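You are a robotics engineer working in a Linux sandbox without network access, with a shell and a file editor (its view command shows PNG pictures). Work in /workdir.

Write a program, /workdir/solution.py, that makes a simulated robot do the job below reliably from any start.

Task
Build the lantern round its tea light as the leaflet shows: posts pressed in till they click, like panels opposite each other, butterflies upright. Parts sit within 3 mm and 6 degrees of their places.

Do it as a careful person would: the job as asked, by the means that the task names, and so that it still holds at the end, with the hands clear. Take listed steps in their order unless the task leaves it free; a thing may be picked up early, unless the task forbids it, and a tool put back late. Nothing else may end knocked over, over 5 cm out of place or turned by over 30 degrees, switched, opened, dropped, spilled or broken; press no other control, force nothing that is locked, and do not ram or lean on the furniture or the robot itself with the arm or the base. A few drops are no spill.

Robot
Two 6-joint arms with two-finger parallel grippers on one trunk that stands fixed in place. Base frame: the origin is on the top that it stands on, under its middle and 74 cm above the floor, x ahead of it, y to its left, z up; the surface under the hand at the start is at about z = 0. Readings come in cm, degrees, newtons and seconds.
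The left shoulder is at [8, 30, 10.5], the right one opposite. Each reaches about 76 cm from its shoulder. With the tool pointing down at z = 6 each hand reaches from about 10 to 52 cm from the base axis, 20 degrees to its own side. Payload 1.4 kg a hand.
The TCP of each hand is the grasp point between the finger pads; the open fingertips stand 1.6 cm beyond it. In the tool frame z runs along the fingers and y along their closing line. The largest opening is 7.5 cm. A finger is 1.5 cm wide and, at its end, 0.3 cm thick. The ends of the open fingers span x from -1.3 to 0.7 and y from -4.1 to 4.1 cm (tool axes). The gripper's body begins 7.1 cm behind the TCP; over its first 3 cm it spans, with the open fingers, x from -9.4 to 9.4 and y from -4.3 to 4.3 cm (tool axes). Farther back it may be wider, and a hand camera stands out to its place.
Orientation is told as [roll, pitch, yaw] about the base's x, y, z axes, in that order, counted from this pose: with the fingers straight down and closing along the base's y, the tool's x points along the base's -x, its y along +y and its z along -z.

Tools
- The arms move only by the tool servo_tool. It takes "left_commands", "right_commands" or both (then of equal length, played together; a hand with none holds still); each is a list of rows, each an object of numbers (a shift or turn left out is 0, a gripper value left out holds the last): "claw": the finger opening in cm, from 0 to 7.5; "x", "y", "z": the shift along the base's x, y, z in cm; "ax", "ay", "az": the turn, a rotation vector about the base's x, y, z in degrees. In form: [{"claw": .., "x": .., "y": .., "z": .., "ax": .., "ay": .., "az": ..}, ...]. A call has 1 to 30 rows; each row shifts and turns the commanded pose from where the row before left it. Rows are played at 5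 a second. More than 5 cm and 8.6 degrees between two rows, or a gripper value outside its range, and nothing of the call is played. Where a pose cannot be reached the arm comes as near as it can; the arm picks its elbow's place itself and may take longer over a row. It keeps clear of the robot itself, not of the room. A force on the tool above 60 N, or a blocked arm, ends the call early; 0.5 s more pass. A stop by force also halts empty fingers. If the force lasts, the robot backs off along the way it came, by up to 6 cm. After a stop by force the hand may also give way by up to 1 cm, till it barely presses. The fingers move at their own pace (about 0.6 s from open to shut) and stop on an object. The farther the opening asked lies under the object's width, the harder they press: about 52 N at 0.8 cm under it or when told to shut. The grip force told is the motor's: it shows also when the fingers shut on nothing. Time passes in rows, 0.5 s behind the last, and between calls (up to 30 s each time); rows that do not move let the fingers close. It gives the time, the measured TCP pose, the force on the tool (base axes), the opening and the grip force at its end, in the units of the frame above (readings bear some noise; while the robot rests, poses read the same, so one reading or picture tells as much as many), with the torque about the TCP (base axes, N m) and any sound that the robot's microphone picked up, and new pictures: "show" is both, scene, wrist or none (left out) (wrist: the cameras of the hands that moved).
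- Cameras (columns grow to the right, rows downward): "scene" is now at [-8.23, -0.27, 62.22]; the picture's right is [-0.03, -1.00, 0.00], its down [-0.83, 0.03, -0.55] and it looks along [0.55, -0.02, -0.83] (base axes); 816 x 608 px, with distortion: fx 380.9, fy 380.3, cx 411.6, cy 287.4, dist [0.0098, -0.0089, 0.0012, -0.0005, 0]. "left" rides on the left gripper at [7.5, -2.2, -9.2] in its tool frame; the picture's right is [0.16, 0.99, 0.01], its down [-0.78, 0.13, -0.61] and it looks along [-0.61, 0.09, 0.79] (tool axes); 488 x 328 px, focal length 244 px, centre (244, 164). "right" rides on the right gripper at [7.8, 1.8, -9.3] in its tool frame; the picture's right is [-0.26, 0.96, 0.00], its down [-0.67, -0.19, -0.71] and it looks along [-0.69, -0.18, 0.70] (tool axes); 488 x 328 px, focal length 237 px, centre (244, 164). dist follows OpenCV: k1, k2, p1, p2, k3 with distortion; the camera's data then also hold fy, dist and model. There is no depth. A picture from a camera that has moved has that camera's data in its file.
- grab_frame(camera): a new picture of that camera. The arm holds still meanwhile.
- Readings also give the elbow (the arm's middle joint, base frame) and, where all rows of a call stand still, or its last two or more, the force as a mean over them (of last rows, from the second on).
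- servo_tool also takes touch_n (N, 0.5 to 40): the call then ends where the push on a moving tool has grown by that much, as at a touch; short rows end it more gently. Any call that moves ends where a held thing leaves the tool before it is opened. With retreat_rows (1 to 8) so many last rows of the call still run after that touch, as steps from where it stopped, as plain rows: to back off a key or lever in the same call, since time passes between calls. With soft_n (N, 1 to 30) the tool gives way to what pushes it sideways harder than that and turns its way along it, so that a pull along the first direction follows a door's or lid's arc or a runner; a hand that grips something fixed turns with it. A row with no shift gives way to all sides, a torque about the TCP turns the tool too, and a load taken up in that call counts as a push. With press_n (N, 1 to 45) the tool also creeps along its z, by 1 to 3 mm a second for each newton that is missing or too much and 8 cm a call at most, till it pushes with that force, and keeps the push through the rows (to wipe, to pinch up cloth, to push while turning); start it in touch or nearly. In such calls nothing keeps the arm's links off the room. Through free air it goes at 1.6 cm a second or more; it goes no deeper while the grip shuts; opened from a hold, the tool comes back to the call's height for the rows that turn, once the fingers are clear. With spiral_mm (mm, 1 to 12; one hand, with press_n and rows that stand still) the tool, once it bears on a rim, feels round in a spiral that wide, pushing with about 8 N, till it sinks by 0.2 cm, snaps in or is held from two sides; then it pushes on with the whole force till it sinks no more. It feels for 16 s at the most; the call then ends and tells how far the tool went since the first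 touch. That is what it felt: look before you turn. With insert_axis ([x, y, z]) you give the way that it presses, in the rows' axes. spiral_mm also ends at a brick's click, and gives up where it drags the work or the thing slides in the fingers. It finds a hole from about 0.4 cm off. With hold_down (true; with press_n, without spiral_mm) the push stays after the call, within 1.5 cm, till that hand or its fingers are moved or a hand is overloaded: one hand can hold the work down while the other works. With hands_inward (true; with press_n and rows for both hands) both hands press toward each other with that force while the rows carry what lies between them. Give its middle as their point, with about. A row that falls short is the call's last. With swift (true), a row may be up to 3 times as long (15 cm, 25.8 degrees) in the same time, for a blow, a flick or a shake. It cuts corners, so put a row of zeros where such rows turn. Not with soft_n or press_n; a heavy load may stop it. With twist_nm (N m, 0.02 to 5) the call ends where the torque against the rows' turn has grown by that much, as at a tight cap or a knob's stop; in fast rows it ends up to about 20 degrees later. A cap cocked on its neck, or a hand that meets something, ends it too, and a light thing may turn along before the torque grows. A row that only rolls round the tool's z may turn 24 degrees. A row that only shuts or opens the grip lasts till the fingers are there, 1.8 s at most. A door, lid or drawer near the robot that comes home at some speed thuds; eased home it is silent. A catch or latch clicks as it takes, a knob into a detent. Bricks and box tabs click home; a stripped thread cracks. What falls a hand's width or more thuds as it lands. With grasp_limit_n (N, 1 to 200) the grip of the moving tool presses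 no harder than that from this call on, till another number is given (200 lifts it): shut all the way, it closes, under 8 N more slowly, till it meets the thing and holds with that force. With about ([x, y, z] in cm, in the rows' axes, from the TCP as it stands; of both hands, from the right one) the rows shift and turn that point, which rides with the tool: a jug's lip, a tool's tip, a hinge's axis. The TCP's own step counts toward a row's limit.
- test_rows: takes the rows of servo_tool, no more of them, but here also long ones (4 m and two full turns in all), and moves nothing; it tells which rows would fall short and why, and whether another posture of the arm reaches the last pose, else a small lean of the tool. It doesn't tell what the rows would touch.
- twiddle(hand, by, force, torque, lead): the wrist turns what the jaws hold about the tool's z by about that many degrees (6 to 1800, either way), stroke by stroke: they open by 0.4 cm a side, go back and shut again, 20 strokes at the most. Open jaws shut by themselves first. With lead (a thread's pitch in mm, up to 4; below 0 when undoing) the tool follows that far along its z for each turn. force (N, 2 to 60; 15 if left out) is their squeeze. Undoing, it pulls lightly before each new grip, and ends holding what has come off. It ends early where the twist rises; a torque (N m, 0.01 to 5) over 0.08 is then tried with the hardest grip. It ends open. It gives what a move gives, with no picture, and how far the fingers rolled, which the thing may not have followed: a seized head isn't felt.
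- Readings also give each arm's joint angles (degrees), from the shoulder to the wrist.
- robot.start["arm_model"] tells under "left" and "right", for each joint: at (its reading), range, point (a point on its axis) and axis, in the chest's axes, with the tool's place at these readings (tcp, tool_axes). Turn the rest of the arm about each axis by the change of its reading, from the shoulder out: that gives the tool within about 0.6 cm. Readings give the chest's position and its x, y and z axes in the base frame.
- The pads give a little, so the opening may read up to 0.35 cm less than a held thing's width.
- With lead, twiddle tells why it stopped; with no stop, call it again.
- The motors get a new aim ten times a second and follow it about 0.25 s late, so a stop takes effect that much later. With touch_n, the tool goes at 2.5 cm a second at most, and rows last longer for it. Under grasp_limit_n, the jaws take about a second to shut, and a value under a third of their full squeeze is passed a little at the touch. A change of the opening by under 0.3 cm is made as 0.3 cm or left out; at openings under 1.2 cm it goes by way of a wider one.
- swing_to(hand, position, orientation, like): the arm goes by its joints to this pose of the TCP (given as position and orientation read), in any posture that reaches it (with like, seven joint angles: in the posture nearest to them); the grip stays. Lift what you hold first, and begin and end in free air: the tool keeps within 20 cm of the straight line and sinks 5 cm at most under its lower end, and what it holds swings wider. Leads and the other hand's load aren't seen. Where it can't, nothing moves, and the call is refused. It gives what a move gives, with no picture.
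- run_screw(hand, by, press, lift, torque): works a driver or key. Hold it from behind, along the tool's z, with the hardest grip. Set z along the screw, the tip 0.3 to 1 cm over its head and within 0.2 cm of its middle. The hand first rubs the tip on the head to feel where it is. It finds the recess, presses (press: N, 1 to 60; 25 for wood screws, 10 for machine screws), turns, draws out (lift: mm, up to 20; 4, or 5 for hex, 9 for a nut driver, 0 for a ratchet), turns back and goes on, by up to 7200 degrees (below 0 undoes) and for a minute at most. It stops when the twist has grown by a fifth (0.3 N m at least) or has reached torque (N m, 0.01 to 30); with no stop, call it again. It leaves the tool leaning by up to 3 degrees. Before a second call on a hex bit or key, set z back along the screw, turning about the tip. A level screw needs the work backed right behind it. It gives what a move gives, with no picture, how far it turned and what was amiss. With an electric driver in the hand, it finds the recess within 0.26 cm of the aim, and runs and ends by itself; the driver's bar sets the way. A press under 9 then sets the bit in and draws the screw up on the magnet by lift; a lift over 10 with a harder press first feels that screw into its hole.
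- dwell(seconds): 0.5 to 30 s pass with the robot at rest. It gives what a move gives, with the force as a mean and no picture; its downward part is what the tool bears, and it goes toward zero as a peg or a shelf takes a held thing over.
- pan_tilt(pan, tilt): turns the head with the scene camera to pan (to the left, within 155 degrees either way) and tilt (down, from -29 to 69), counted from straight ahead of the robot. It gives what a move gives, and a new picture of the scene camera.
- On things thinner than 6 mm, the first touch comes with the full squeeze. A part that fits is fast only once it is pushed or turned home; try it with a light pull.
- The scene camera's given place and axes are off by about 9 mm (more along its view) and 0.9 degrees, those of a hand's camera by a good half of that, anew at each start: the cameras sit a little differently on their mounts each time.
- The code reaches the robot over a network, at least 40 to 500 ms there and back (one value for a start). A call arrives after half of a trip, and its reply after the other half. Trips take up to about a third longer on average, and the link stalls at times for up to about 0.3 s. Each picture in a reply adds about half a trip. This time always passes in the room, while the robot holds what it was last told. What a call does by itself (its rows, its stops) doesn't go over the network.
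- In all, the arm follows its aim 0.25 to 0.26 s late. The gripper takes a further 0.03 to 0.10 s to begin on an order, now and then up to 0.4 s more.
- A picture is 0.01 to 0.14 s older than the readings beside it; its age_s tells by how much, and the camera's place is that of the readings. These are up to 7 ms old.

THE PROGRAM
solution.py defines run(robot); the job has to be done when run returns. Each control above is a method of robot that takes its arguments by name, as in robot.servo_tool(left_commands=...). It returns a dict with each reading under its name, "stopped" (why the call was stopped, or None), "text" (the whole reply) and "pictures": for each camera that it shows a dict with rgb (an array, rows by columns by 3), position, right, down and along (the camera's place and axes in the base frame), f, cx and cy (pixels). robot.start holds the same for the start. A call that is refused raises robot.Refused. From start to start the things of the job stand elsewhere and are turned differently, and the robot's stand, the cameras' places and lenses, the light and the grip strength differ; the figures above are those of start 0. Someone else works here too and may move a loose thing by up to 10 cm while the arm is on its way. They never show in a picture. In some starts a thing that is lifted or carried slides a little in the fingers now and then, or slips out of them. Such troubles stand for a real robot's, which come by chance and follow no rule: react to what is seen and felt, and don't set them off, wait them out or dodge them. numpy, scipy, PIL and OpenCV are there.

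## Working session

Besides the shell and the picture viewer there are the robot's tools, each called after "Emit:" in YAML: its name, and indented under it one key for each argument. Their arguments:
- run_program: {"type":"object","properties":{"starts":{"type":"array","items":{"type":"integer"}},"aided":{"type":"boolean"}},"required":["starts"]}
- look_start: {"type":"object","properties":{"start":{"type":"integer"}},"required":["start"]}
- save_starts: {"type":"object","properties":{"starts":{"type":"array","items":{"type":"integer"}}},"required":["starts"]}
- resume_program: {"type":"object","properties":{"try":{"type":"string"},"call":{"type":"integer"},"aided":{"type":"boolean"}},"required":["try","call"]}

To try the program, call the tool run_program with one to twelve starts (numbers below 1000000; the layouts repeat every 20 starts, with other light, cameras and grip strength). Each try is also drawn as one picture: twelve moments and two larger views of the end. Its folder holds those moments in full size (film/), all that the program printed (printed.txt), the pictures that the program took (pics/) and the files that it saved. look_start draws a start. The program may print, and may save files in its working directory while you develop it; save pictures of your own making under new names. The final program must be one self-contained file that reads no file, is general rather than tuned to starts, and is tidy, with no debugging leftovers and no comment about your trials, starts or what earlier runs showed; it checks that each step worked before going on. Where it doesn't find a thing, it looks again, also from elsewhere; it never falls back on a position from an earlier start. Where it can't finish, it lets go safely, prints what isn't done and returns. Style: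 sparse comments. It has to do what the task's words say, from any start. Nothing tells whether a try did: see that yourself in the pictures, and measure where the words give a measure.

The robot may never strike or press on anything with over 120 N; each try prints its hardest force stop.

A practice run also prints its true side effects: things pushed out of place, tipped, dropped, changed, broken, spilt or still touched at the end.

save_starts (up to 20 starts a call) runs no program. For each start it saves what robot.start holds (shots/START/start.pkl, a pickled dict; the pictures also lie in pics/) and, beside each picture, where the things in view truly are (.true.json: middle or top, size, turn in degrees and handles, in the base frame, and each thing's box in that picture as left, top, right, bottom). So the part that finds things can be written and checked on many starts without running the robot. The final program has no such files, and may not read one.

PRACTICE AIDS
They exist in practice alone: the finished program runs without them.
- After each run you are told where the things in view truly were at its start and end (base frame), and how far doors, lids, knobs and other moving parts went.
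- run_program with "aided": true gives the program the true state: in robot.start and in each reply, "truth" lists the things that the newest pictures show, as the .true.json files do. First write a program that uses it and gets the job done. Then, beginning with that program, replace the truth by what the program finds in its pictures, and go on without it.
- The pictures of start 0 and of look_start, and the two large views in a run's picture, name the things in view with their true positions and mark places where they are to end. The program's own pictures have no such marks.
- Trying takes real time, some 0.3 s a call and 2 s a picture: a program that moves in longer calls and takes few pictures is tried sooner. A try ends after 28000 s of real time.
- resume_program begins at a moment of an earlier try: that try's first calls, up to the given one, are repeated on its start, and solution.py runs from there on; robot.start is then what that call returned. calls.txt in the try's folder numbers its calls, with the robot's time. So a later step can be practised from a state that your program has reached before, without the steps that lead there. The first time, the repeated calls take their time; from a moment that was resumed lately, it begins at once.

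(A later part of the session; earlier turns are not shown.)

```bash
cd /workdir && sed -n 1620,2010p solution.py
```

```text
    def engage(self, arm):
        """Clears the other arm out of the way, and calibrates this one on first use."""
        if arm is not self.busy:
            self.park(self.other(arm))
            self.busy = arm
        for turn in (0, 55, -55, 20, -25, 40, -40, 0):
            if arm.model.ready:
                return
            arm.travel(self.vantage(arm, apply(self.lantern.T, Z * BASE_TOP), 27, turn, 15, 5), self.obstacles(arm))
            if not arm.look(self.landmark).located:
                self.find_lantern()
        raise Failed(f"the {arm.hand} camera does not find the base")

    def landmark(self, view):
        """By how many grid cells a view has to be shifted to agree with the base's known place."""
        start = self.lantern.scan(view, 7, [0])[0][1]
        fit = self.lantern.fit([view], start)
        off = (self.lantern.T[:3, 3] - fit.T[:3, 3]) @ self.mat[:3, :3]
        if fit.share < 0.6 or norm(wrap(off, PITCH)) > 0.4:
            return None
        self.close_ups.append(view)
        return self.mat[:3, :3] @ (off - wrap(off, PITCH))

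    def vantage(self, arm, point, distance, turn=0, lean=5, room=2.5):
        """A pose from which the hand's camera looks down on the point, past what the hand holds; or None."""
        mount, boxes = arm.model.mount, self.obstacles(arm)
        rays = [mount[:3, :3] @ arm.lens.bearings([arm.lens.w * share, arm.lens.h / 3.8])
                for share in (self.held.windows if self.held else (0.5,))]
        if not rays:
            rays, lean = [unit(apply(self.hold, self.held.cue) - mount[:3, 3])], np.degrees(np.arcsin(self.hold[2, 0]))
        ways = [(abs(a) / 25 + abs(b) / 10 + abs(c) / 3, a, b, c) for a in (0, 25, -25, 50, -50, 80, -80, 110, -110)
                for b in (0, 10, -10, 20, -20, 30, -30, -42) for c in (0, 3, -3, 7, 12)]
        best = (1.0, None)
        for (_, a, b, c), ray in product(sorted(ways), rays):
            T = tool_pose(point, arm.bearing(point) + turn + a, lean + b)
            T = T @ shift(-mount[:3, 3] - ray * (distance + c))
            q = arm.model.joints(T)
            if joint_room(q) > 3 and abs(q[0]) < 115:
                best = max(best, (arm.room(q, boxes), T), key=first)
                if best[0] > room:
                    break
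        return best[1]

    def close_up(self, point, distance, turn=0, arm=None):
        favoured = arm or self.arms[int(point[1] < 0)]
        for arm in sorted(self.free_arms, key=lambda arm: arm is not favoured):
            if self.vantage(arm, point, distance, turn) is not None:
                self.engage(arm)
                arm.travel(self.vantage(arm, point, distance, turn), self.obstacles(arm))
                return arm.look()
        raise Failed("no hand camera can get a view")

    def outlooks(self):
        """Views of the whole bench, from ever more places."""
        yield self.overview()
        for arm in self.arms:
            self.park(arm)
        yield self.overview()
        if not self.held and any(arm.model.ready for arm in self.arms):
            spots = MIDDLE + [[-8, -22, 0], [7, -24, 0], [-8, 0, 0], [10, -4, 0], [-6, 20, 0], [8, 16, 0]]
            for spot in (self.lantern.T[:3, 3], *spots):
                if self.in_sight(spot, 30):
                    yield self.close_up(spot, 30)

    def in_sight(self, point, distance, turn=0):
        return any(self.vantage(arm, point, distance, turn) is not None for arm in self.free_arms)

    def candidates(self, thing, view):
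        """The likeliest places of the thing; only what was dropped may lie on or against another thing."""
        leaflets = [other for other in self.things if isinstance(other, Leaflet)]
        others, least = self.boxes(thing), thing.likely
        if isinstance(thing, Part) and thing.origin is not None:
            view.cover(self.standing(0.15) + [box for leaflet in leaflets for box in leaflet.boxes()])
            others, least = [], 0.9 * least
        found = thing.scan(view, 38, count=12, T=upright(MIDDLE + Z * thing.level * thing.k, heading(thing.T)))
        found = [(score, T) for score, T in found if clearance(T[None, :3, 3] * [1, 1, 0.4], others)[0] > 1.5
                 and not self.lantern.mimics(thing, T)
                 and all(apply(inv(leaflet.T), T[:3, 3])[0] < 0 for leaflet in leaflets)]
        return [T for score, T in found[:4] if score > least]

    def find_lantern(self):
        for view in self.outlooks():
            for T in self.candidates(self.lantern, view):
                fit = self.lantern.fit([view], T, scaling=1e-5 if self.close_ups else 0.04)
                if fit.share > 0.72:
                    self.lantern.move(fit.T)
                    self.lantern.k = fit.k
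                    return
        raise Failed("the base is not to be found")

    def find_rack(self):
        for view in self.outlooks():
            for T in self.candidates(self.rack, view):
                self.rack.move(T)
                return view
        raise Failed("the rack is not to be found")

    def find_loose(self, *guises):
        """Finds a part that may be anywhere, makes sure of it from close by, and gives the guise that fits."""
        for view in self.outlooks():
            for part in guises:
                found = [T for T in self.candidates(part, view) if part.plausible(view, T, self.standing(0.05))]
                for part.T in found[:2]:
                    self.forget(part)
                    self.things.append(part)
                    middle = part.T[:3, 3] - Z * min(part.height / 2, 2.7)
                    for turn in (30, -30):
                        if self.in_sight(middle, 23, turn):
                            part.sighting = self.close_up(middle, 23, turn)
                            seen = part.spot(part.sighting, 3, self.standing(0.05))
                            if seen and not self.lantern.mimics(part, part.T):
                                return part
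                    self.forget(part)
        if guises[0].needed > 0.7:
            guises[0].needed -= 0.08
        raise Failed(f"the {guises[0].name} is not to be found")

    def survey(self):
        leaflet = Leaflet(shift(MIDDLE + X * 17))
        score, leaflet.T = leaflet.scan(self.overview(), 24)[0]
        if score > leaflet.likely:
            self.things.append(leaflet)
        self.find_lantern()
        self.things.append(self.lantern)
        self.resize(self.lantern.k)
        self.rack.stock(self.find_rack())
        self.things.append(self.rack)
        for self.roof.T in self.candidates(self.roof, self.overview())[:1]:
            self.things.append(self.roof)
        self.engage(self.arms[1])
        self.resize(self.lantern.fit(self.close_ups[-3:], self.lantern.T, scaling=0.02).k)

    def resize(self, k):
        for thing in (self.lantern, self.rack, self.tea_light, self.roof, *self.rack.parts):
            thing.T[2, 3] *= k / thing.k
            thing.k = k

    def track(self, view, hiding=(), least=0.0):
        """Follows the lantern's small shifts, if over the least; tells whether the view shows it about there."""
        lantern = self.lantern
        start = upright(lantern.T[:3, 3] * [1, 1, 0], heading(lantern.T))
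        spread = (0.3, 0.3, 0.002 if view.located else 0.1, 0.01, 0.01, 1.5)
        hiding = [*self.boxes(lantern, 0.1), *hiding]
        fit = lantern.fit([view], start, hiding, spread, (5, 3, 2, 1.5, 1.5))
        if fit.share < 0.6:
            start = lantern.scan(view, 2, range(-8, 9, 2), T=start)[0][1]
            fit = best_fit([fit, lantern.fit([view], start, hiding, spread)])
        off = gap(fit.T, lantern.T)
        if fit.share < 0.5 or fit.count < 20:
            return False
        if norm(off * [1, 1, 0, 0, 0, 0.1]) >= least:
            lantern.move(fit.T)
        return True

    def in_the_way(self, tool, margin=0.15):
        return self.held.boxes(margin, tool @ self.hold) if self.held else []


# ---------------------------------------------------------------- building


class Builder(Bench):
    """Takes the parts, one by one, and builds them in.

    A grip is the tool's pose in the part's frame, and a seat the part's pose in the lantern's frame.
    The held part's pose in the tool's frame is grasp when it is taken, and hold as it was last seen.
    """

    def __init__(self, robot):
        super().__init__(robot)
        self.grasp, self.slid, self.placed = self.hold, 0.0, None

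    def strain(self, arm, poses, boxes, openings):
        """How awkward these poses are for the arm."""
        joints = [arm.model.joints(T) for T in poses]
        free = min(map(joint_room, joints))
        room = min(arm.room(q, boxes, openings, False) for q in joints) if free > 2.5 else 0
        if room < 0.15:
            return np.inf
        stretch = norm(poses[0][:2, 3] - [6, 30 * arm.side]) / 40
        refusals = sum(np.exp(-(norm(joints[0] - q) / 10) ** 2) for q in arm.refused)
        return 0.06 * max(0, 9 - free) ** 2 + 10 * max(0, 0.9 - room) ** 2 + stretch ** 2 + refusals

    def slant(self, arm, part, grip, seat):
        """By how much the part has to lean for the wrist to hold it over its seat."""
        over = shift(Z * (part.rise + 1.5)) @ self.lantern.T @ seat
        return next((a for a in part.slants if joint_room(arm.model.joints(over @ part.leaning(a) @ grip)) > 4), 0)

    def facing(self, arm, part, grip, seat):
        """The best of the seat's like turns, with its cost."""
        boxes, rise = self.obstacles(arm, part, later=True), max(2.5 - grip[2, 3], part.rise + 1.5)
        ways = []
        for side in (seat @ turn for turn in part.alike):
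            T, slant = self.lantern.T @ side @ grip, self.slant(arm, part, grip, side)
            raised = shift(Z * rise) @ self.lantern.T @ side @ part.leaning(slant) @ grip
            for early in part.glides:
                cost = self.strain(arm, [shift(Z * early) @ T, raised], boxes, (part.width, part.opening))
                if cost < np.inf and isinstance(part, Post):
                    cost += 2 * arm.hampered(T, (inv(grip) @ part.foot)[:3, 3])
                ways.append((cost + early + (early > 0) + abs(slant) / 2, side, joint_room(arm.model.joints(T))))
        return min(ways, key=lambda way: (way[0], -way[2]))[:2]

    def taking(self, arm, part, grip, boxes):
        """The best of the part's like turns to take it by, with its cost."""
        ways = [(self.strain(arm, part.stops(turn @ grip), boxes, [part.opening]), turn) for turn in part.alike]
        return min(ways, key=first)

    def plan(self, part, seat, arms=None, extra=()):
        """The cost, arm, turn of the part's frame and grip that leave the most room."""
        best = (np.inf,)
        for arm in arms or self.free_arms:
            boxes = [*self.obstacles(arm, part), *extra]
            for effort, grip in sorted(part.grips(), key=first):
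                effort += 0.7 * (arm is not self.busy)
                corners = apply(inv(grip), part.outline())
                if effort > best[0] or corners[:, 2].min() < -6.2 or not arm.frames(apply(inv(grip), part.cue), 22):
                    continue
                cost, turn = self.taking(arm, part, grip, boxes)
                if effort + cost < best[0]:
                    cost += effort + self.facing(arm, part, grip, seat)[0]
                    best = min(best, (cost, arm, turn, grip), key=first)
        return best

    def choose(self, parts, seat):
        """The arm, part and grip for the seat; planned anew if that arm has yet to be calibrated."""
        for _ in range(2):
            plan, part = min(((self.plan(part, seat), part) for part in parts), key=lambda p: p[0][0])
            if len(plan) == 1:
                raise Failed(f"no arm can bring the {part.name} to its place")
            _, arm, turn, grip = plan
            ready = arm.model.ready
            self.engage(arm)
            if ready:
                break
        part.T = part.T @ turn
        return arm, part, grip

    def approach(self, arm, part, grip):
        """Sets the open fingers round the part, once the camera has seen it there; tells whether they got there."""
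        arm.claw = part.opening
        for _ in range(3):
            arm.travel(part.stops(grip)[0], self.obstacles(arm))
            if not part.confirm(arm.look(), self.boxes(part, 0.05)) and not isinstance(part, LyingPost):
                if isinstance(part, TeaLight):
                    self.forget(part)
                raise Failed(f"the {part.name} is no longer where it was")
            over, at = part.stops(grip)
            miss = gap(over, arm.tool)
            if norm(miss[:2]) < 0.8 and norm(miss[3:]) < 5:
                break
        arm.trim(over, Z, (0.12, 0.12, 0.3, 1, 1, 1))
        arm.line(at, 0.3)
        arm.look()
        arm.trim(at, Z, (0.06, 0.06, 0.12, 0.6, 0.6, 0.8))
        if norm(gap(at, arm.tool)[:3]) > 0.5:
            return False
        if isinstance(part, Lying):
            arm.nod(TOUCH)
        return True

    def take(self, arm, part, grip):
        if self.approach(arm, part, grip):
            arm.grip(0, part.squeeze)
        if abs(arm.opening - part.width * part.k) > 0.4:
            self.let_go(arm, part)
            raise Failed(f"the fingers did not close on the {part.name}")
        part.T = part.righted
        hold = inv(arm.tool) @ part.T
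        across, upward = Y * np.sign(hold[1, 1]), unit(hold[:3, 2] * [1, 0, 1])
        self.hold = self.grasp = pose(np.array([np.cross(across, upward), across, upward]).T, hold[:3, 3] * [1, 0, 1])
        self.held, self.slid, arm.heard, arm.load = part, 0.0, "", apply(self.hold, part.outline())
        if self.other(arm).offers:
            self.release(self.other(arm))
            self.forget(part)
        else:
            self.lift(arm, part)

    def lift(self, arm, part):
        """Lifts the part clear; should the rack come up with a panel, puts both down again."""
        slotted, before, start = isinstance(part, Panel) and part in self.rack.parts, arm.view, arm.tool
        part.origin = part.T
        self.forget(part)
        if not arm.line(shift(Z * part.lift) @ start):
            raise Failed(f"the {part.name} did not come up")
        if slotted and self.rack.came_along(before, arm.look(), part.boxes(0.4)):
            self.deposit(arm, part, start)
            raise Failed(f"the {part.name} sticks in the rack")

    def deposit(self, arm, part, tool):
        arm.line(tool, 0.3)
        if isinstance(part, Panel):
            part.spread = part.ASKEW
        (self.rack.parts if isinstance(part, (Post, Panel)) else self.things).append(part)
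        self.let_go(arm, part)

    def let_go(self, arm, part):
        arm.relax()
        arm.grip(part.opening)
        self.held, arm.load = None, np.zeros((0, 3))
        arm.line(shift(part.T[:3, 2] * max(1.5, 2.5 - (inv(part.T) @ arm.tool)[2, 3])) @ arm.tool)

    def hang(self, arm, T):
        self.held.T, self.hold = T, inv(arm.tool) @ T
        arm.load = apply(self.hold, self.held.outline())
        slid, swing = gap(inv(self.grasp) @ self.hold, np.eye(4))[[2, 4]]
        if isinstance(self.held, Panel) and abs(swing) > 1.6:
            self.grasp, self.slid = self.hold, 0.0
        elif abs(slid - self.slid) > 0.2:
            self.slid = slid

    def gauge(self, arm, part, view, afar=False):
        """Measures how the part sits between the fingers; tells whether that is known now."""
        part.T = view.tool @ self.grasp @ shift(Z * self.slid)
        if isinstance(part, Post):
            slide = min(part.held().slide(view), max(-self.slid, 0))
            if abs(slide) > (0.15 if afar else 0.27):
                self.hang(arm, part.T @ shift(Z * slide))
            # Near the base the post mirrors it, and its tip does not stand out.
            if not afar:
                return abs(slide) <= 0.27
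        fit = part.held().in_hand(view, self.boxes(margin=0.05))
        if fit.share < 0.55 or fit.count < 10:
            return False
        self.hang(arm, fit.T)
        return True

    def inspect(self, arm, part):
        """Looks from well above at the lantern, and at the held part against it."""
        for turn in (0, 0, 30, -30):
            view = self.close_up(apply(self.lantern.T, Z * 2.9), part.afar, turn, arm)
            if not self.track(view, self.in_the_way(view.tool)):
                self.find_lantern()
            elif self.gauge(arm, part, view, afar=True):
                return
        raise Failed(f"the {part.name} is not to be seen in the fingers")

    def watch(self, arm, part):
        """Looks where the lantern is; tells whether it is known how the part sits in the fingers."""
        view = arm.look()
        if arm.opening < 0.3 * part.width:
            raise Failed(f"the {part.name} has slipped out")
        if not self.track(view, self.in_the_way(view.tool)):
            self.glance(arm, part)
        return self.gauge(arm, part, view)

    def glance(self, arm, part):
        """Follows the lantern by the head's camera; missed again where it has been found since, it is only hidden."""
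        view, hiding, place = self.overview(), self.in_the_way(arm.tool, 0.3), self.lantern.T[:3, 3]
        seen = self.track(view, hiding + arm.boxes(), 0.17) or self.track(view, hiding, 0.17)
        if not seen and norm(place - part.missed) > 0.3:
            part.missed = place
            raise Failed("the lantern is no longer where it was")

    def hover(self, arm, part, target):
        """Brings the part's foot to the target, given in the lantern's frame; false if the part's hold is in doubt."""
        def goal(height=0.0):
            return shift(Z * height) @ self.lantern.T @ target @ inv(self.hold @ part.foot)

        if norm(gap(goal(0.5), arm.tool)[:3]) > 1.5:
            height = next((z for z in (1.5, 1.0) if joint_room(arm.model.joints(goal(z))) > 1), 0.5)
            arm.travel(goal(height), self.obstacles(arm))
            if not self.watch(arm, part):
                return False
        for _ in range(5):
            foot = self.hold @ part.foot
            miss = gap(goal() @ foot, arm.tool @ foot)
            if (np.abs(miss) < 1.5 * np.array(part.leeway)).all():
                break
            if norm(miss[:3]) > 0.5 or norm(miss[3:]) > 2 or miss[2] > 0.2:
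                arm.line(goal(0.25))
            arm.trim(goal(), foot[:3, 3], part.leeway)
            if not self.watch(arm, part):
                return False
        return norm(gap(goal() @ foot, arm.tool @ foot)[:2]) < 0.2

    def dip(self, arm, part, depth, enough):
        """Nods the part down till its depth is enough or it bears on something."""
        rate = -arm.rates((self.hold @ part.foot)[:3, 3])[2, 1]
        for extra in (1.3, 1.8, 1.8, 1.8, 1.8):
            before = depth()
            angle = max(part.dip - before, 0.1) / rate + extra
            arm.nod([*np.linspace(1.2, angle, 4), angle, angle])
            if depth() > enough or (extra > 1.3 and depth() < before + 0.15):
                return

    def enter(self, arm, part, seat):
        """Brings the part through the mouth of its seat, feeling round where it does not go in at once.

        Touch tells what the picture cannot: how far along the line of sight a post's peg is.
        So a post that has moved in the fingers first sounds the base beside its socket.
```

```bash
cd /workdir && sed -n 2010,2390p solution.py
```

```text
        So a post that has moved in the fingers first sounds the base beside its socket.
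        """
        leaning, post = part.leaning(self.slant(arm, part, inv(self.hold), seat)), isinstance(part, Post)
        mouth = shift(Z * part.rise * part.k) @ seat @ leaning @ part.foot
        beside = mouth @ shift(-0.7 * Y * np.sign(mouth[:3, 1] @ mouth[:3, 3]))
        felt = np.eye(4) if part.lying else self.grasp
        bias, floor, misses, sure = np.zeros(3), 0.0, 0, True

        def depth():
            return (self.lantern.T @ mouth - arm.tool @ self.hold @ part.foot)[2, 3] - floor

        for _ in range(14):
            if not sure:
                self.inspect(arm, part)
            sounding = post and norm(((self.hold - felt) @ part.foot)[:3, 3]) > 0.2
            rate = arm.rates((self.hold @ part.foot)[:3, 3])[:3, 1]
            feel = rot(Z * 137.5 * misses)[0] * 0.05 * np.sqrt(max(0, misses - 1))
            off = 0.6 * rate / rate[2] if sounding else 0.25 * rate / rate[2] + bias + feel
            sure = self.hover(arm, part, shift(off @ self.lantern.T[:3, :3]) @ (beside if sounding else mouth))
            if sure:
                self.dip(arm, part, depth, 1.5 if sounding else part.bite + 0.05)
                sure = self.watch(arm, part)
                if sounding and sure:
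                    floor, felt, misses = floor + depth() - 0.05, self.hold, 0
                elif not sounding and depth() > part.bite:
                    if self.press(arm, part, shift(-Z * floor) @ seat) if post else self.lower(arm, part, seat):
                        return
                    felt, sure = np.eye(4), sure and not post
                if post and abs(depth()) < 0.4:
                    ray = (arm.tool @ (self.hold @ part.foot - arm.model.mount))[:3, 3]
                    bias = -(floor + depth()) * ray / ray[2]
                misses += 1
                sure = sure and misses % 3 > 0
            arm.relax()
            arm.rise(max(0.3, depth() + 0.6))
        raise Failed(f"the {part.name} does not go in")

    def press(self, arm, part, seat):
        """Presses a post in; tells whether it clicked, or else is seen to be so deep that it stands by itself."""
        part.clicked = self.click(arm, (self.hold @ part.foot)[:3, 3], (arm.tool @ self.hold - seat)[2, 3])
        if not part.clicked:
            view = arm.look()
            part.T = view.tool @ self.hold
            self.hang(arm, part.T @ shift(Z * part.held().slide(view)))
        return part.clicked or (part.T - seat)[2, 3] < 0.35

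    def lower(self, arm, part, seat):
        """Slides the part down in stages, as far as the hand has room; if it jams, draws it back and gives false."""
        def left():
            return (arm.tool @ self.hold - self.lantern.T @ seat)[2, 3]

        T, boxes, openings = self.lantern.T @ seat @ inv(self.hold), self.obstacles(arm), (part.width, part.opening)
        early = next((z for z in part.glides if arm.room(arm.reach(shift(Z * z) @ T), boxes, openings, False) > 0.2),
                     part.glides[-1])
        start = arm.tool
        for height in np.linspace(left(), early or -0.35, int(abs(left() - early) / 1.6) + 2)[1:]:
            arm.line(shift(Z * height) @ T)
            if left() > max(height, -0.2) + 0.6:
                if left() < 0.6 * part.glides[-1]:
                    return True
                arm.line(start)
                return False
        return True

    def click(self, arm, point, travel):
        """Pushes ever harder till the fingers slip or the part is heard to snap in; tells whether it was."""
        q, level = arm.reach(shift(-Z * travel) @ arm.tool), apply(arm.tool, point)[2] - travel
        for force in range(6, 55, 6):
            if arm.clicked or apply(arm.tool, point)[2] < level - 0.4 - 0.02 * force or not arm.bear(q, point, force):
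                break
        arm.relax()
        return arm.clicked

    def push_down(self, part, seat):
        """Presses a standing part home with the shut fingertips; tells whether it clicked."""
        top, tip, ways = part.T[:3, 3], np.array([0.45, 0, 1.6]), []
        for arm, turn, lean in product(self.arms, (0, 40, -40), (4, 10, 18, 26, 34)):
            T = upright(top + Z * 0.3, arm.bearing(top) + turn) @ pinch([0, 0, 0], lean, tip)
            cost = self.strain(arm, [T, shift(Z * 1.5) @ T], self.obstacles(arm, part), [0])
            if cost < np.inf:
                cost += 3 * arm.hampered(T, tip) + lean / 15 + abs(turn) / 80 + (arm is not self.busy)
                ways.append((cost, arm, T))
        if not ways:
            return False
        _, arm, T = min(ways, key=first)
        self.engage(arm)
        arm.grip(0)
        arm.travel(shift(Z * 1.2) @ T, self.obstacles(arm))
        for _ in range(2):
            arm.look()
            arm.trim(T, tip, (0.05, 0.05, 0.12, 2, 2, 3))
        arm.heard = ""
        arm.nod(TOUCH)
        self.click(arm, tip, apply(arm.tool, tip)[2] - seat[2, 3])
        arm.line(shift(Z * 1.5) @ T)
        return arm.clicked

    def seated(self, arm, part, seat):
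        """Measures the part against its place, from up to three sides."""
        views, needed = [], 1 + isinstance(part, TeaLight)
        model = part.held() if isinstance(part, TeaLight) else part
        for turn in (None, 40, -40, 0):
            views.append(arm.look() if turn is None else self.close_up(part.T[:3, 3] - Z * 2, 24, turn, arm))
            self.track(views[-1])
            place = self.lantern.T @ seat
            fit = model.fit(views[-needed:], place, self.boxes(part, 0.05), part.play)
            off = gap(inv(place) @ fit.T, np.eye(4))
            off[2] = max(off[2], 0)
            if len(views) >= needed and part.convinces(fit, views[0]) and norm(off[:3]) < 0.28 and norm(off[3:]) < 5:
                return True
        return False

    def stations(self, giver, lying, grip):
        """Poses in which the giver can hold the part out in free air, the easiest for both arms first."""
        taker, part, ways = self.other(giver), lying.part, []
        places = product((18, 26, 34), range(-20, 21, 8), (9, 13, 17))
        for (x, y, z), yaw, slope in product(places, range(0, 360, 20), (90, 70, 50)):
            T = pose(rot(Z * yaw) @ rot(-Y * slope), [x, y, z])
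            free = joint_room(giver.model.joints(T @ grip))
            if free > 7:
                grips = [T @ lying.standing @ turn @ poised(pinch(-Z, 15)) for turn in part.alike]
                free = min(free, 18, max(joint_room(taker.model.joints(G)) for G in grips))
                if free > 5:
                    ways.append((abs(y) / 8 - free - slope / 10, T))
        boxes = self.obstacles(giver, lying, later=True)
        for _, T in sorted(ways, key=first):
            if min(giver.room(giver.reach(T @ grip), boxes, [lying.opening], False),
                   clearance(apply(T, lying.outline()), boxes).min()) > 2:
                yield T

    def picks(self, lying, grips):
        """The ways (cost, arm, turn and grip) to pick up a lying part and nothing else, the easiest first."""
        ways, level = [], lying.T[2, 3] - lying.height + 0.3
        for giver in self.arms:
            boxes = above(self.obstacles(giver, lying, later=True), level)
            for turn, (effort, grip) in product(lying.alike, grips):
                poses = [lying.T @ turn @ shift(Z * z) @ grip for z in (0, lying.lift)]
                if clearance(apply(poses[0], hand_points(0)), self.standing(0)).min() > 0:
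                    ways.append((effort + self.strain(giver, poses, boxes, [lying.opening]), giver, turn, grip))
        return sorted((way for way in ways if way[0] < np.inf), key=first)

    def plan_offer(self, lying, seat):
        """The arm, turn and grip that pick a lying part up, and its pose for the hand-over, if there is one."""
        part, picks = lying.part, self.picks(lying, lying.grips())
        resorts = picks or self.picks(lying, lying.odd_grips(self.boxes(lying)))
        if not resorts:
            raise Failed(f"the {lying.name} lies where it cannot be picked up")
        tried, best = [], (np.inf, *resorts[0][1:], None)
        for cost, giver, turn, grip in picks:
            tried.append((giver, grip[1, 1] > 0))
            if tried.count(tried[-1]) in (1, 3, 6) and cost + 4 < best[0]:
                for station in islice(self.stations(giver, lying, grip), 0, 18, 3):
                    part.T = station @ lying.standing
                    giving = giver.boxes(giver.reach(station @ grip), lying.width)
                    taking = self.plan(part, seat, [self.other(giver)], giving)[0]
                    best = min(best, (cost + taking, giver, turn, grip, station), key=first)
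        return best[1:]

    def retrieve(self, part, seat):
        """Finds a part that has fallen over; unless it leans steeply, one hand holds it out for the other."""
        lying = part.lying = part.lying or part.fallen()
        if part.origin is None:
            part.origin = part.T
        for arm in self.arms:
            if not arm.model.ready:
                self.engage(arm)
        found = self.find_loose(lying, part) if isinstance(part, Post) else self.find_loose(lying)
        for turn in (-35, 35):
            view = self.close_up(found.T[:3, 3], 23, turn)
            if found.confirm(view, self.standing(0.05)):
                found.sighting = view
        if found is part:
            return
        part.T, part.spread, part.sighting = lying.T @ lying.standing, part.ASKEW, None
        self.forget(lying)
        if self.plan(part, seat)[0] < np.inf:
            self.things.append(part)
            return
        self.things.append(lying)
        giver, turn, grip, station = self.plan_offer(lying, seat)
        lying.T = lying.T @ turn
        self.engage(giver)
        self.take(giver, lying, grip)
        if station is None:
            self.set_down(giver, lying)
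            raise Failed(f"the {lying.name} could not be handed over as it lay")
        giver.travel(station @ inv(self.hold), self.obstacles(giver))
        part.T = giver.tool @ self.hold @ lying.standing
        self.things.append(part)
        self.held, giver.offers = None, lying
        for turn in (0, 40, -40):
            view = self.close_up(part.T[:3, 3], 18, turn)
            if part.spot(view, 2, self.standing(0.05)):
                part.sighting = view
                return
        raise Failed(f"the {part.name} is not to be seen in the other hand")

    def release(self, giver):
        giver.grip(giver.offers.opening)
        giver.offers, giver.load = None, np.zeros((0, 3))
        if joint_room(giver.model.joints(giver.tool @ shift(-Z * 3))) > 1:
            giver.line(giver.tool @ shift(-Z * 3))
        giver.travel(giver.parking, self.obstacles(giver) + self.busy.boxes())

    def source(self, parts):
        """Those of the parts that a close look finds in the rack or the lantern, as they stand now."""
        parts = [part for part in parts if part in self.rack.parts + self.lantern.parts]
        for turn in (0, 0, 40, -40) * bool(parts):
            middle = np.mean([part.T[:3, 3] for part in parts], 0)
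            view = self.close_up(middle, 21, turn, None if turn else self.busy)
            found = [part for part in parts if part.spot(view, part.span, self.boxes(part, 0.05))]
            if found:
                return found
            if parts[0].origin is None:
                self.find_rack()
        return []

    def fetch(self, parts, seat):
        found = self.source(parts)
        if not found:
            self.forget(parts[0])
            if isinstance(parts[0], (Post, Panel)):
                self.retrieve(parts[0], seat)
            else:
                self.find_loose(parts[0])
        self.take(*self.choose(found or parts[:1], seat))

    def put(self, arm, part, seat):
        """Brings the held part home and lets go; gives the seat, turned as the part is."""
        self.inspect(arm, part)
        seat = self.facing(arm, part, inv(self.hold), seat)[1]
        self.enter(arm, part, seat)
        self.placed, part.T = part, self.lantern.T @ seat
        self.lantern.parts.append(part)
        self.let_go(arm, part)
        return seat

    def finish(self, arm, part, seat):
        """Makes sure that the part is home; one that lies amiss is left to be taken again."""
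        seated = self.seated(arm, part, seat)
        if isinstance(part, Post):
            if seated and not part.clicked:
                part.clicked = self.push_down(part, seat)
                if not part.clicked:
                    raise Failed("the post did not click")
            seated = part.clicked
        if not seated:
            self.placed = None
            raise Failed(f"the {part.name} is not in its place")

    def back_off(self, seat=None):
        """Notes where a part that has slipped out is likeliest to be, and brings the hands back to a plain state."""
        arm, part = self.busy, self.held
        arm.relax()
        if part and arm.opening < 0.3 * part.width:
            self.held, arm.load = None, np.zeros((0, 3))
            if isinstance(part, Lying):
                self.things.append(part)
            elif seat is not None and norm((arm.tool @ self.hold - self.lantern.T @ seat)[:2, 3]) < 4:
                self.placed, part.T = part, self.lantern.T @ seat
                self.lantern.parts.append(part)
            elif isinstance(part, (Post, Panel)):
                part.T = part.origin
                self.rack.parts.append(part)
        for _ in range(6):
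            if arm.room(arm.q, [*self.boxes(), TABLE]) > 1.2 or not arm.rise(2):
                break
        for giver in self.arms:
            if giver.offers:
                self.engage(giver)
                self.forget(giver.offers.part)
                self.held, giver.offers = giver.offers, None
                return self.back_off()
        if isinstance(self.held, Lying):
            self.set_down(arm, self.held)

    def build_in(self, parts, seat):
        """Builds one of the parts in, and takes the work up again where something goes wrong."""
        self.placed = None
        for attempt in range(13):
            try:
                if attempt:
                    self.back_off(seat)
                if self.held and attempt % 4 == 3:
                    self.set_down(self.busy, self.held)
                if not self.held and not self.placed:
                    fresh = [part for part in parts if part.origin is None]
                    stray = [part for part in parts if part.origin is not None]
                    self.fetch(fresh or stray if attempt % 3 == 2 else stray[-1:] or fresh, seat)
                if self.held:
                    seat = self.put(self.busy, self.held, seat)
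                return self.finish(self.busy, self.placed, seat)
            except Exception as trouble:
                reason = str(trouble)
        raise Failed(reason)

    def panel_steps(self):
        """Gives each panel its side, like ones opposite, as suits the arms best."""
        panels = sorted(self.rack.parts, key=lambda part: part.colour != "teal")
        sides = [upright([0, 0, 0], yaw) @ shift(np.array([0, SOCKET, BASE_TOP + Panel.height]) * self.lantern.k)
                 for yaw in (0, 90, 180, 270)]
        costs = np.array([[min(99, self.plan(panel, side)[0]) for side in sides] for panel in panels])
        orders = [np.array([a, a + 2, a + b, a + b + 2]) % 4 for a in range(4) for b in (1, 3)]
        order = min(orders, key=lambda order: np.sum(costs[range(4), order] ** 2))
        return [([panel], sides[k]) for panel, k in zip(panels, order)]

    def steps(self):
        k = self.lantern.k
        yield [self.tea_light], shift(Z * (BASE_TOP + TeaLight.height) * k)
        sockets = [shift((corner * SOCKET + Z * POST_TOP) * k) for corner in CORNERS]
        posts = [part for part in self.rack.parts if isinstance(part, Post)]
        for socket in sorted(sockets, key=lambda T: -norm((self.lantern.T @ T)[:2, 3] - [0, 20])):
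            yield [post for post in posts if post not in self.lantern.parts], socket
        yield from self.panel_steps()
        yield [self.roof], shift(Z * (POST_TOP - Roof.rise + Roof.height) * k)

    def build(self, to_do):
        self.survey()
        for parts, seat in self.steps():
            self.build_in(parts, seat)
            to_do.remove(parts[0].name)

    def free_places(self, arm, part, boxes):
        """Poses of the part on the bare mat, each after how cramped it is; the most open first."""
        bare, places = np.float32(grow(grow(mat_mask(self.first_view), 2), -8)), []
        for x, y, turn in product(range(-12, 13, 4), range(-12, 25, 6), range(-160, 161, 40)):
            spot = MIDDLE + [x, y * arm.side, part.height + 0.1]
            T = upright(spot, arm.bearing(spot) + turn)
            footprint = apply(T, part.outline()) * [1, 1, 0]
            room = clearance(footprint, boxes).min()
            if room > 1.5:
                covered = 1 - sample(bare, self.first_view.project(footprint)).mean()
                places.append((30 * covered + abs(turn) / 30 + max(0, 6 - room), T))
        return sorted(places, key=first)

    def set_down(self, arm, part):
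        """Sets the held part down where it came from; a fallen one, rather where there is more room."""
        def cost(place):
            poses = [shift(Z * z) @ place[1] @ grip for z in (0, part.lift)]
            return place[0] + self.strain(arm, poses, boxes, [part.opening])

        grip, boxes = inv(self.hold), above(self.obstacles(arm), 0)
        back = (99 if isinstance(part, Lying) else -9, part.origin)
        part.T = min([back, *self.free_places(arm, part, boxes)[:80]], key=cost)[1]
        arm.travel(shift(Z * part.lift) @ part.T @ grip, self.obstacles(arm))
        for height in (1.9, 1.3):
            arm.look()
            arm.trim(shift(Z * height) @ part.T @ grip, (self.hold @ part.foot)[:3, 3], part.leeway)
        self.deposit(arm, part, part.T @ grip)

    def leave(self):
        if self.busy:
            self.back_off()
            if self.held:
                self.set_down(self.busy, self.held)
            self.park(self.busy)


def run(robot):
    to_do = ["tea light"] + ["post"] * 4 + ["teal panel"] * 2 + ["purple panel"] * 2 + ["roof"]
    builder = None
    try:
        builder = Builder(robot)
        builder.build(to_do)
    except Exception as trouble:
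        print(f"Stopped: {trouble}. Not built in: {', '.join(to_do)}.")
    try:
        if builder:
            builder.leave()
    except Exception as trouble:
        print(f"The hands are not cleared away: {trouble}.")
    if not to_do:
        print("The lantern is built.")
```

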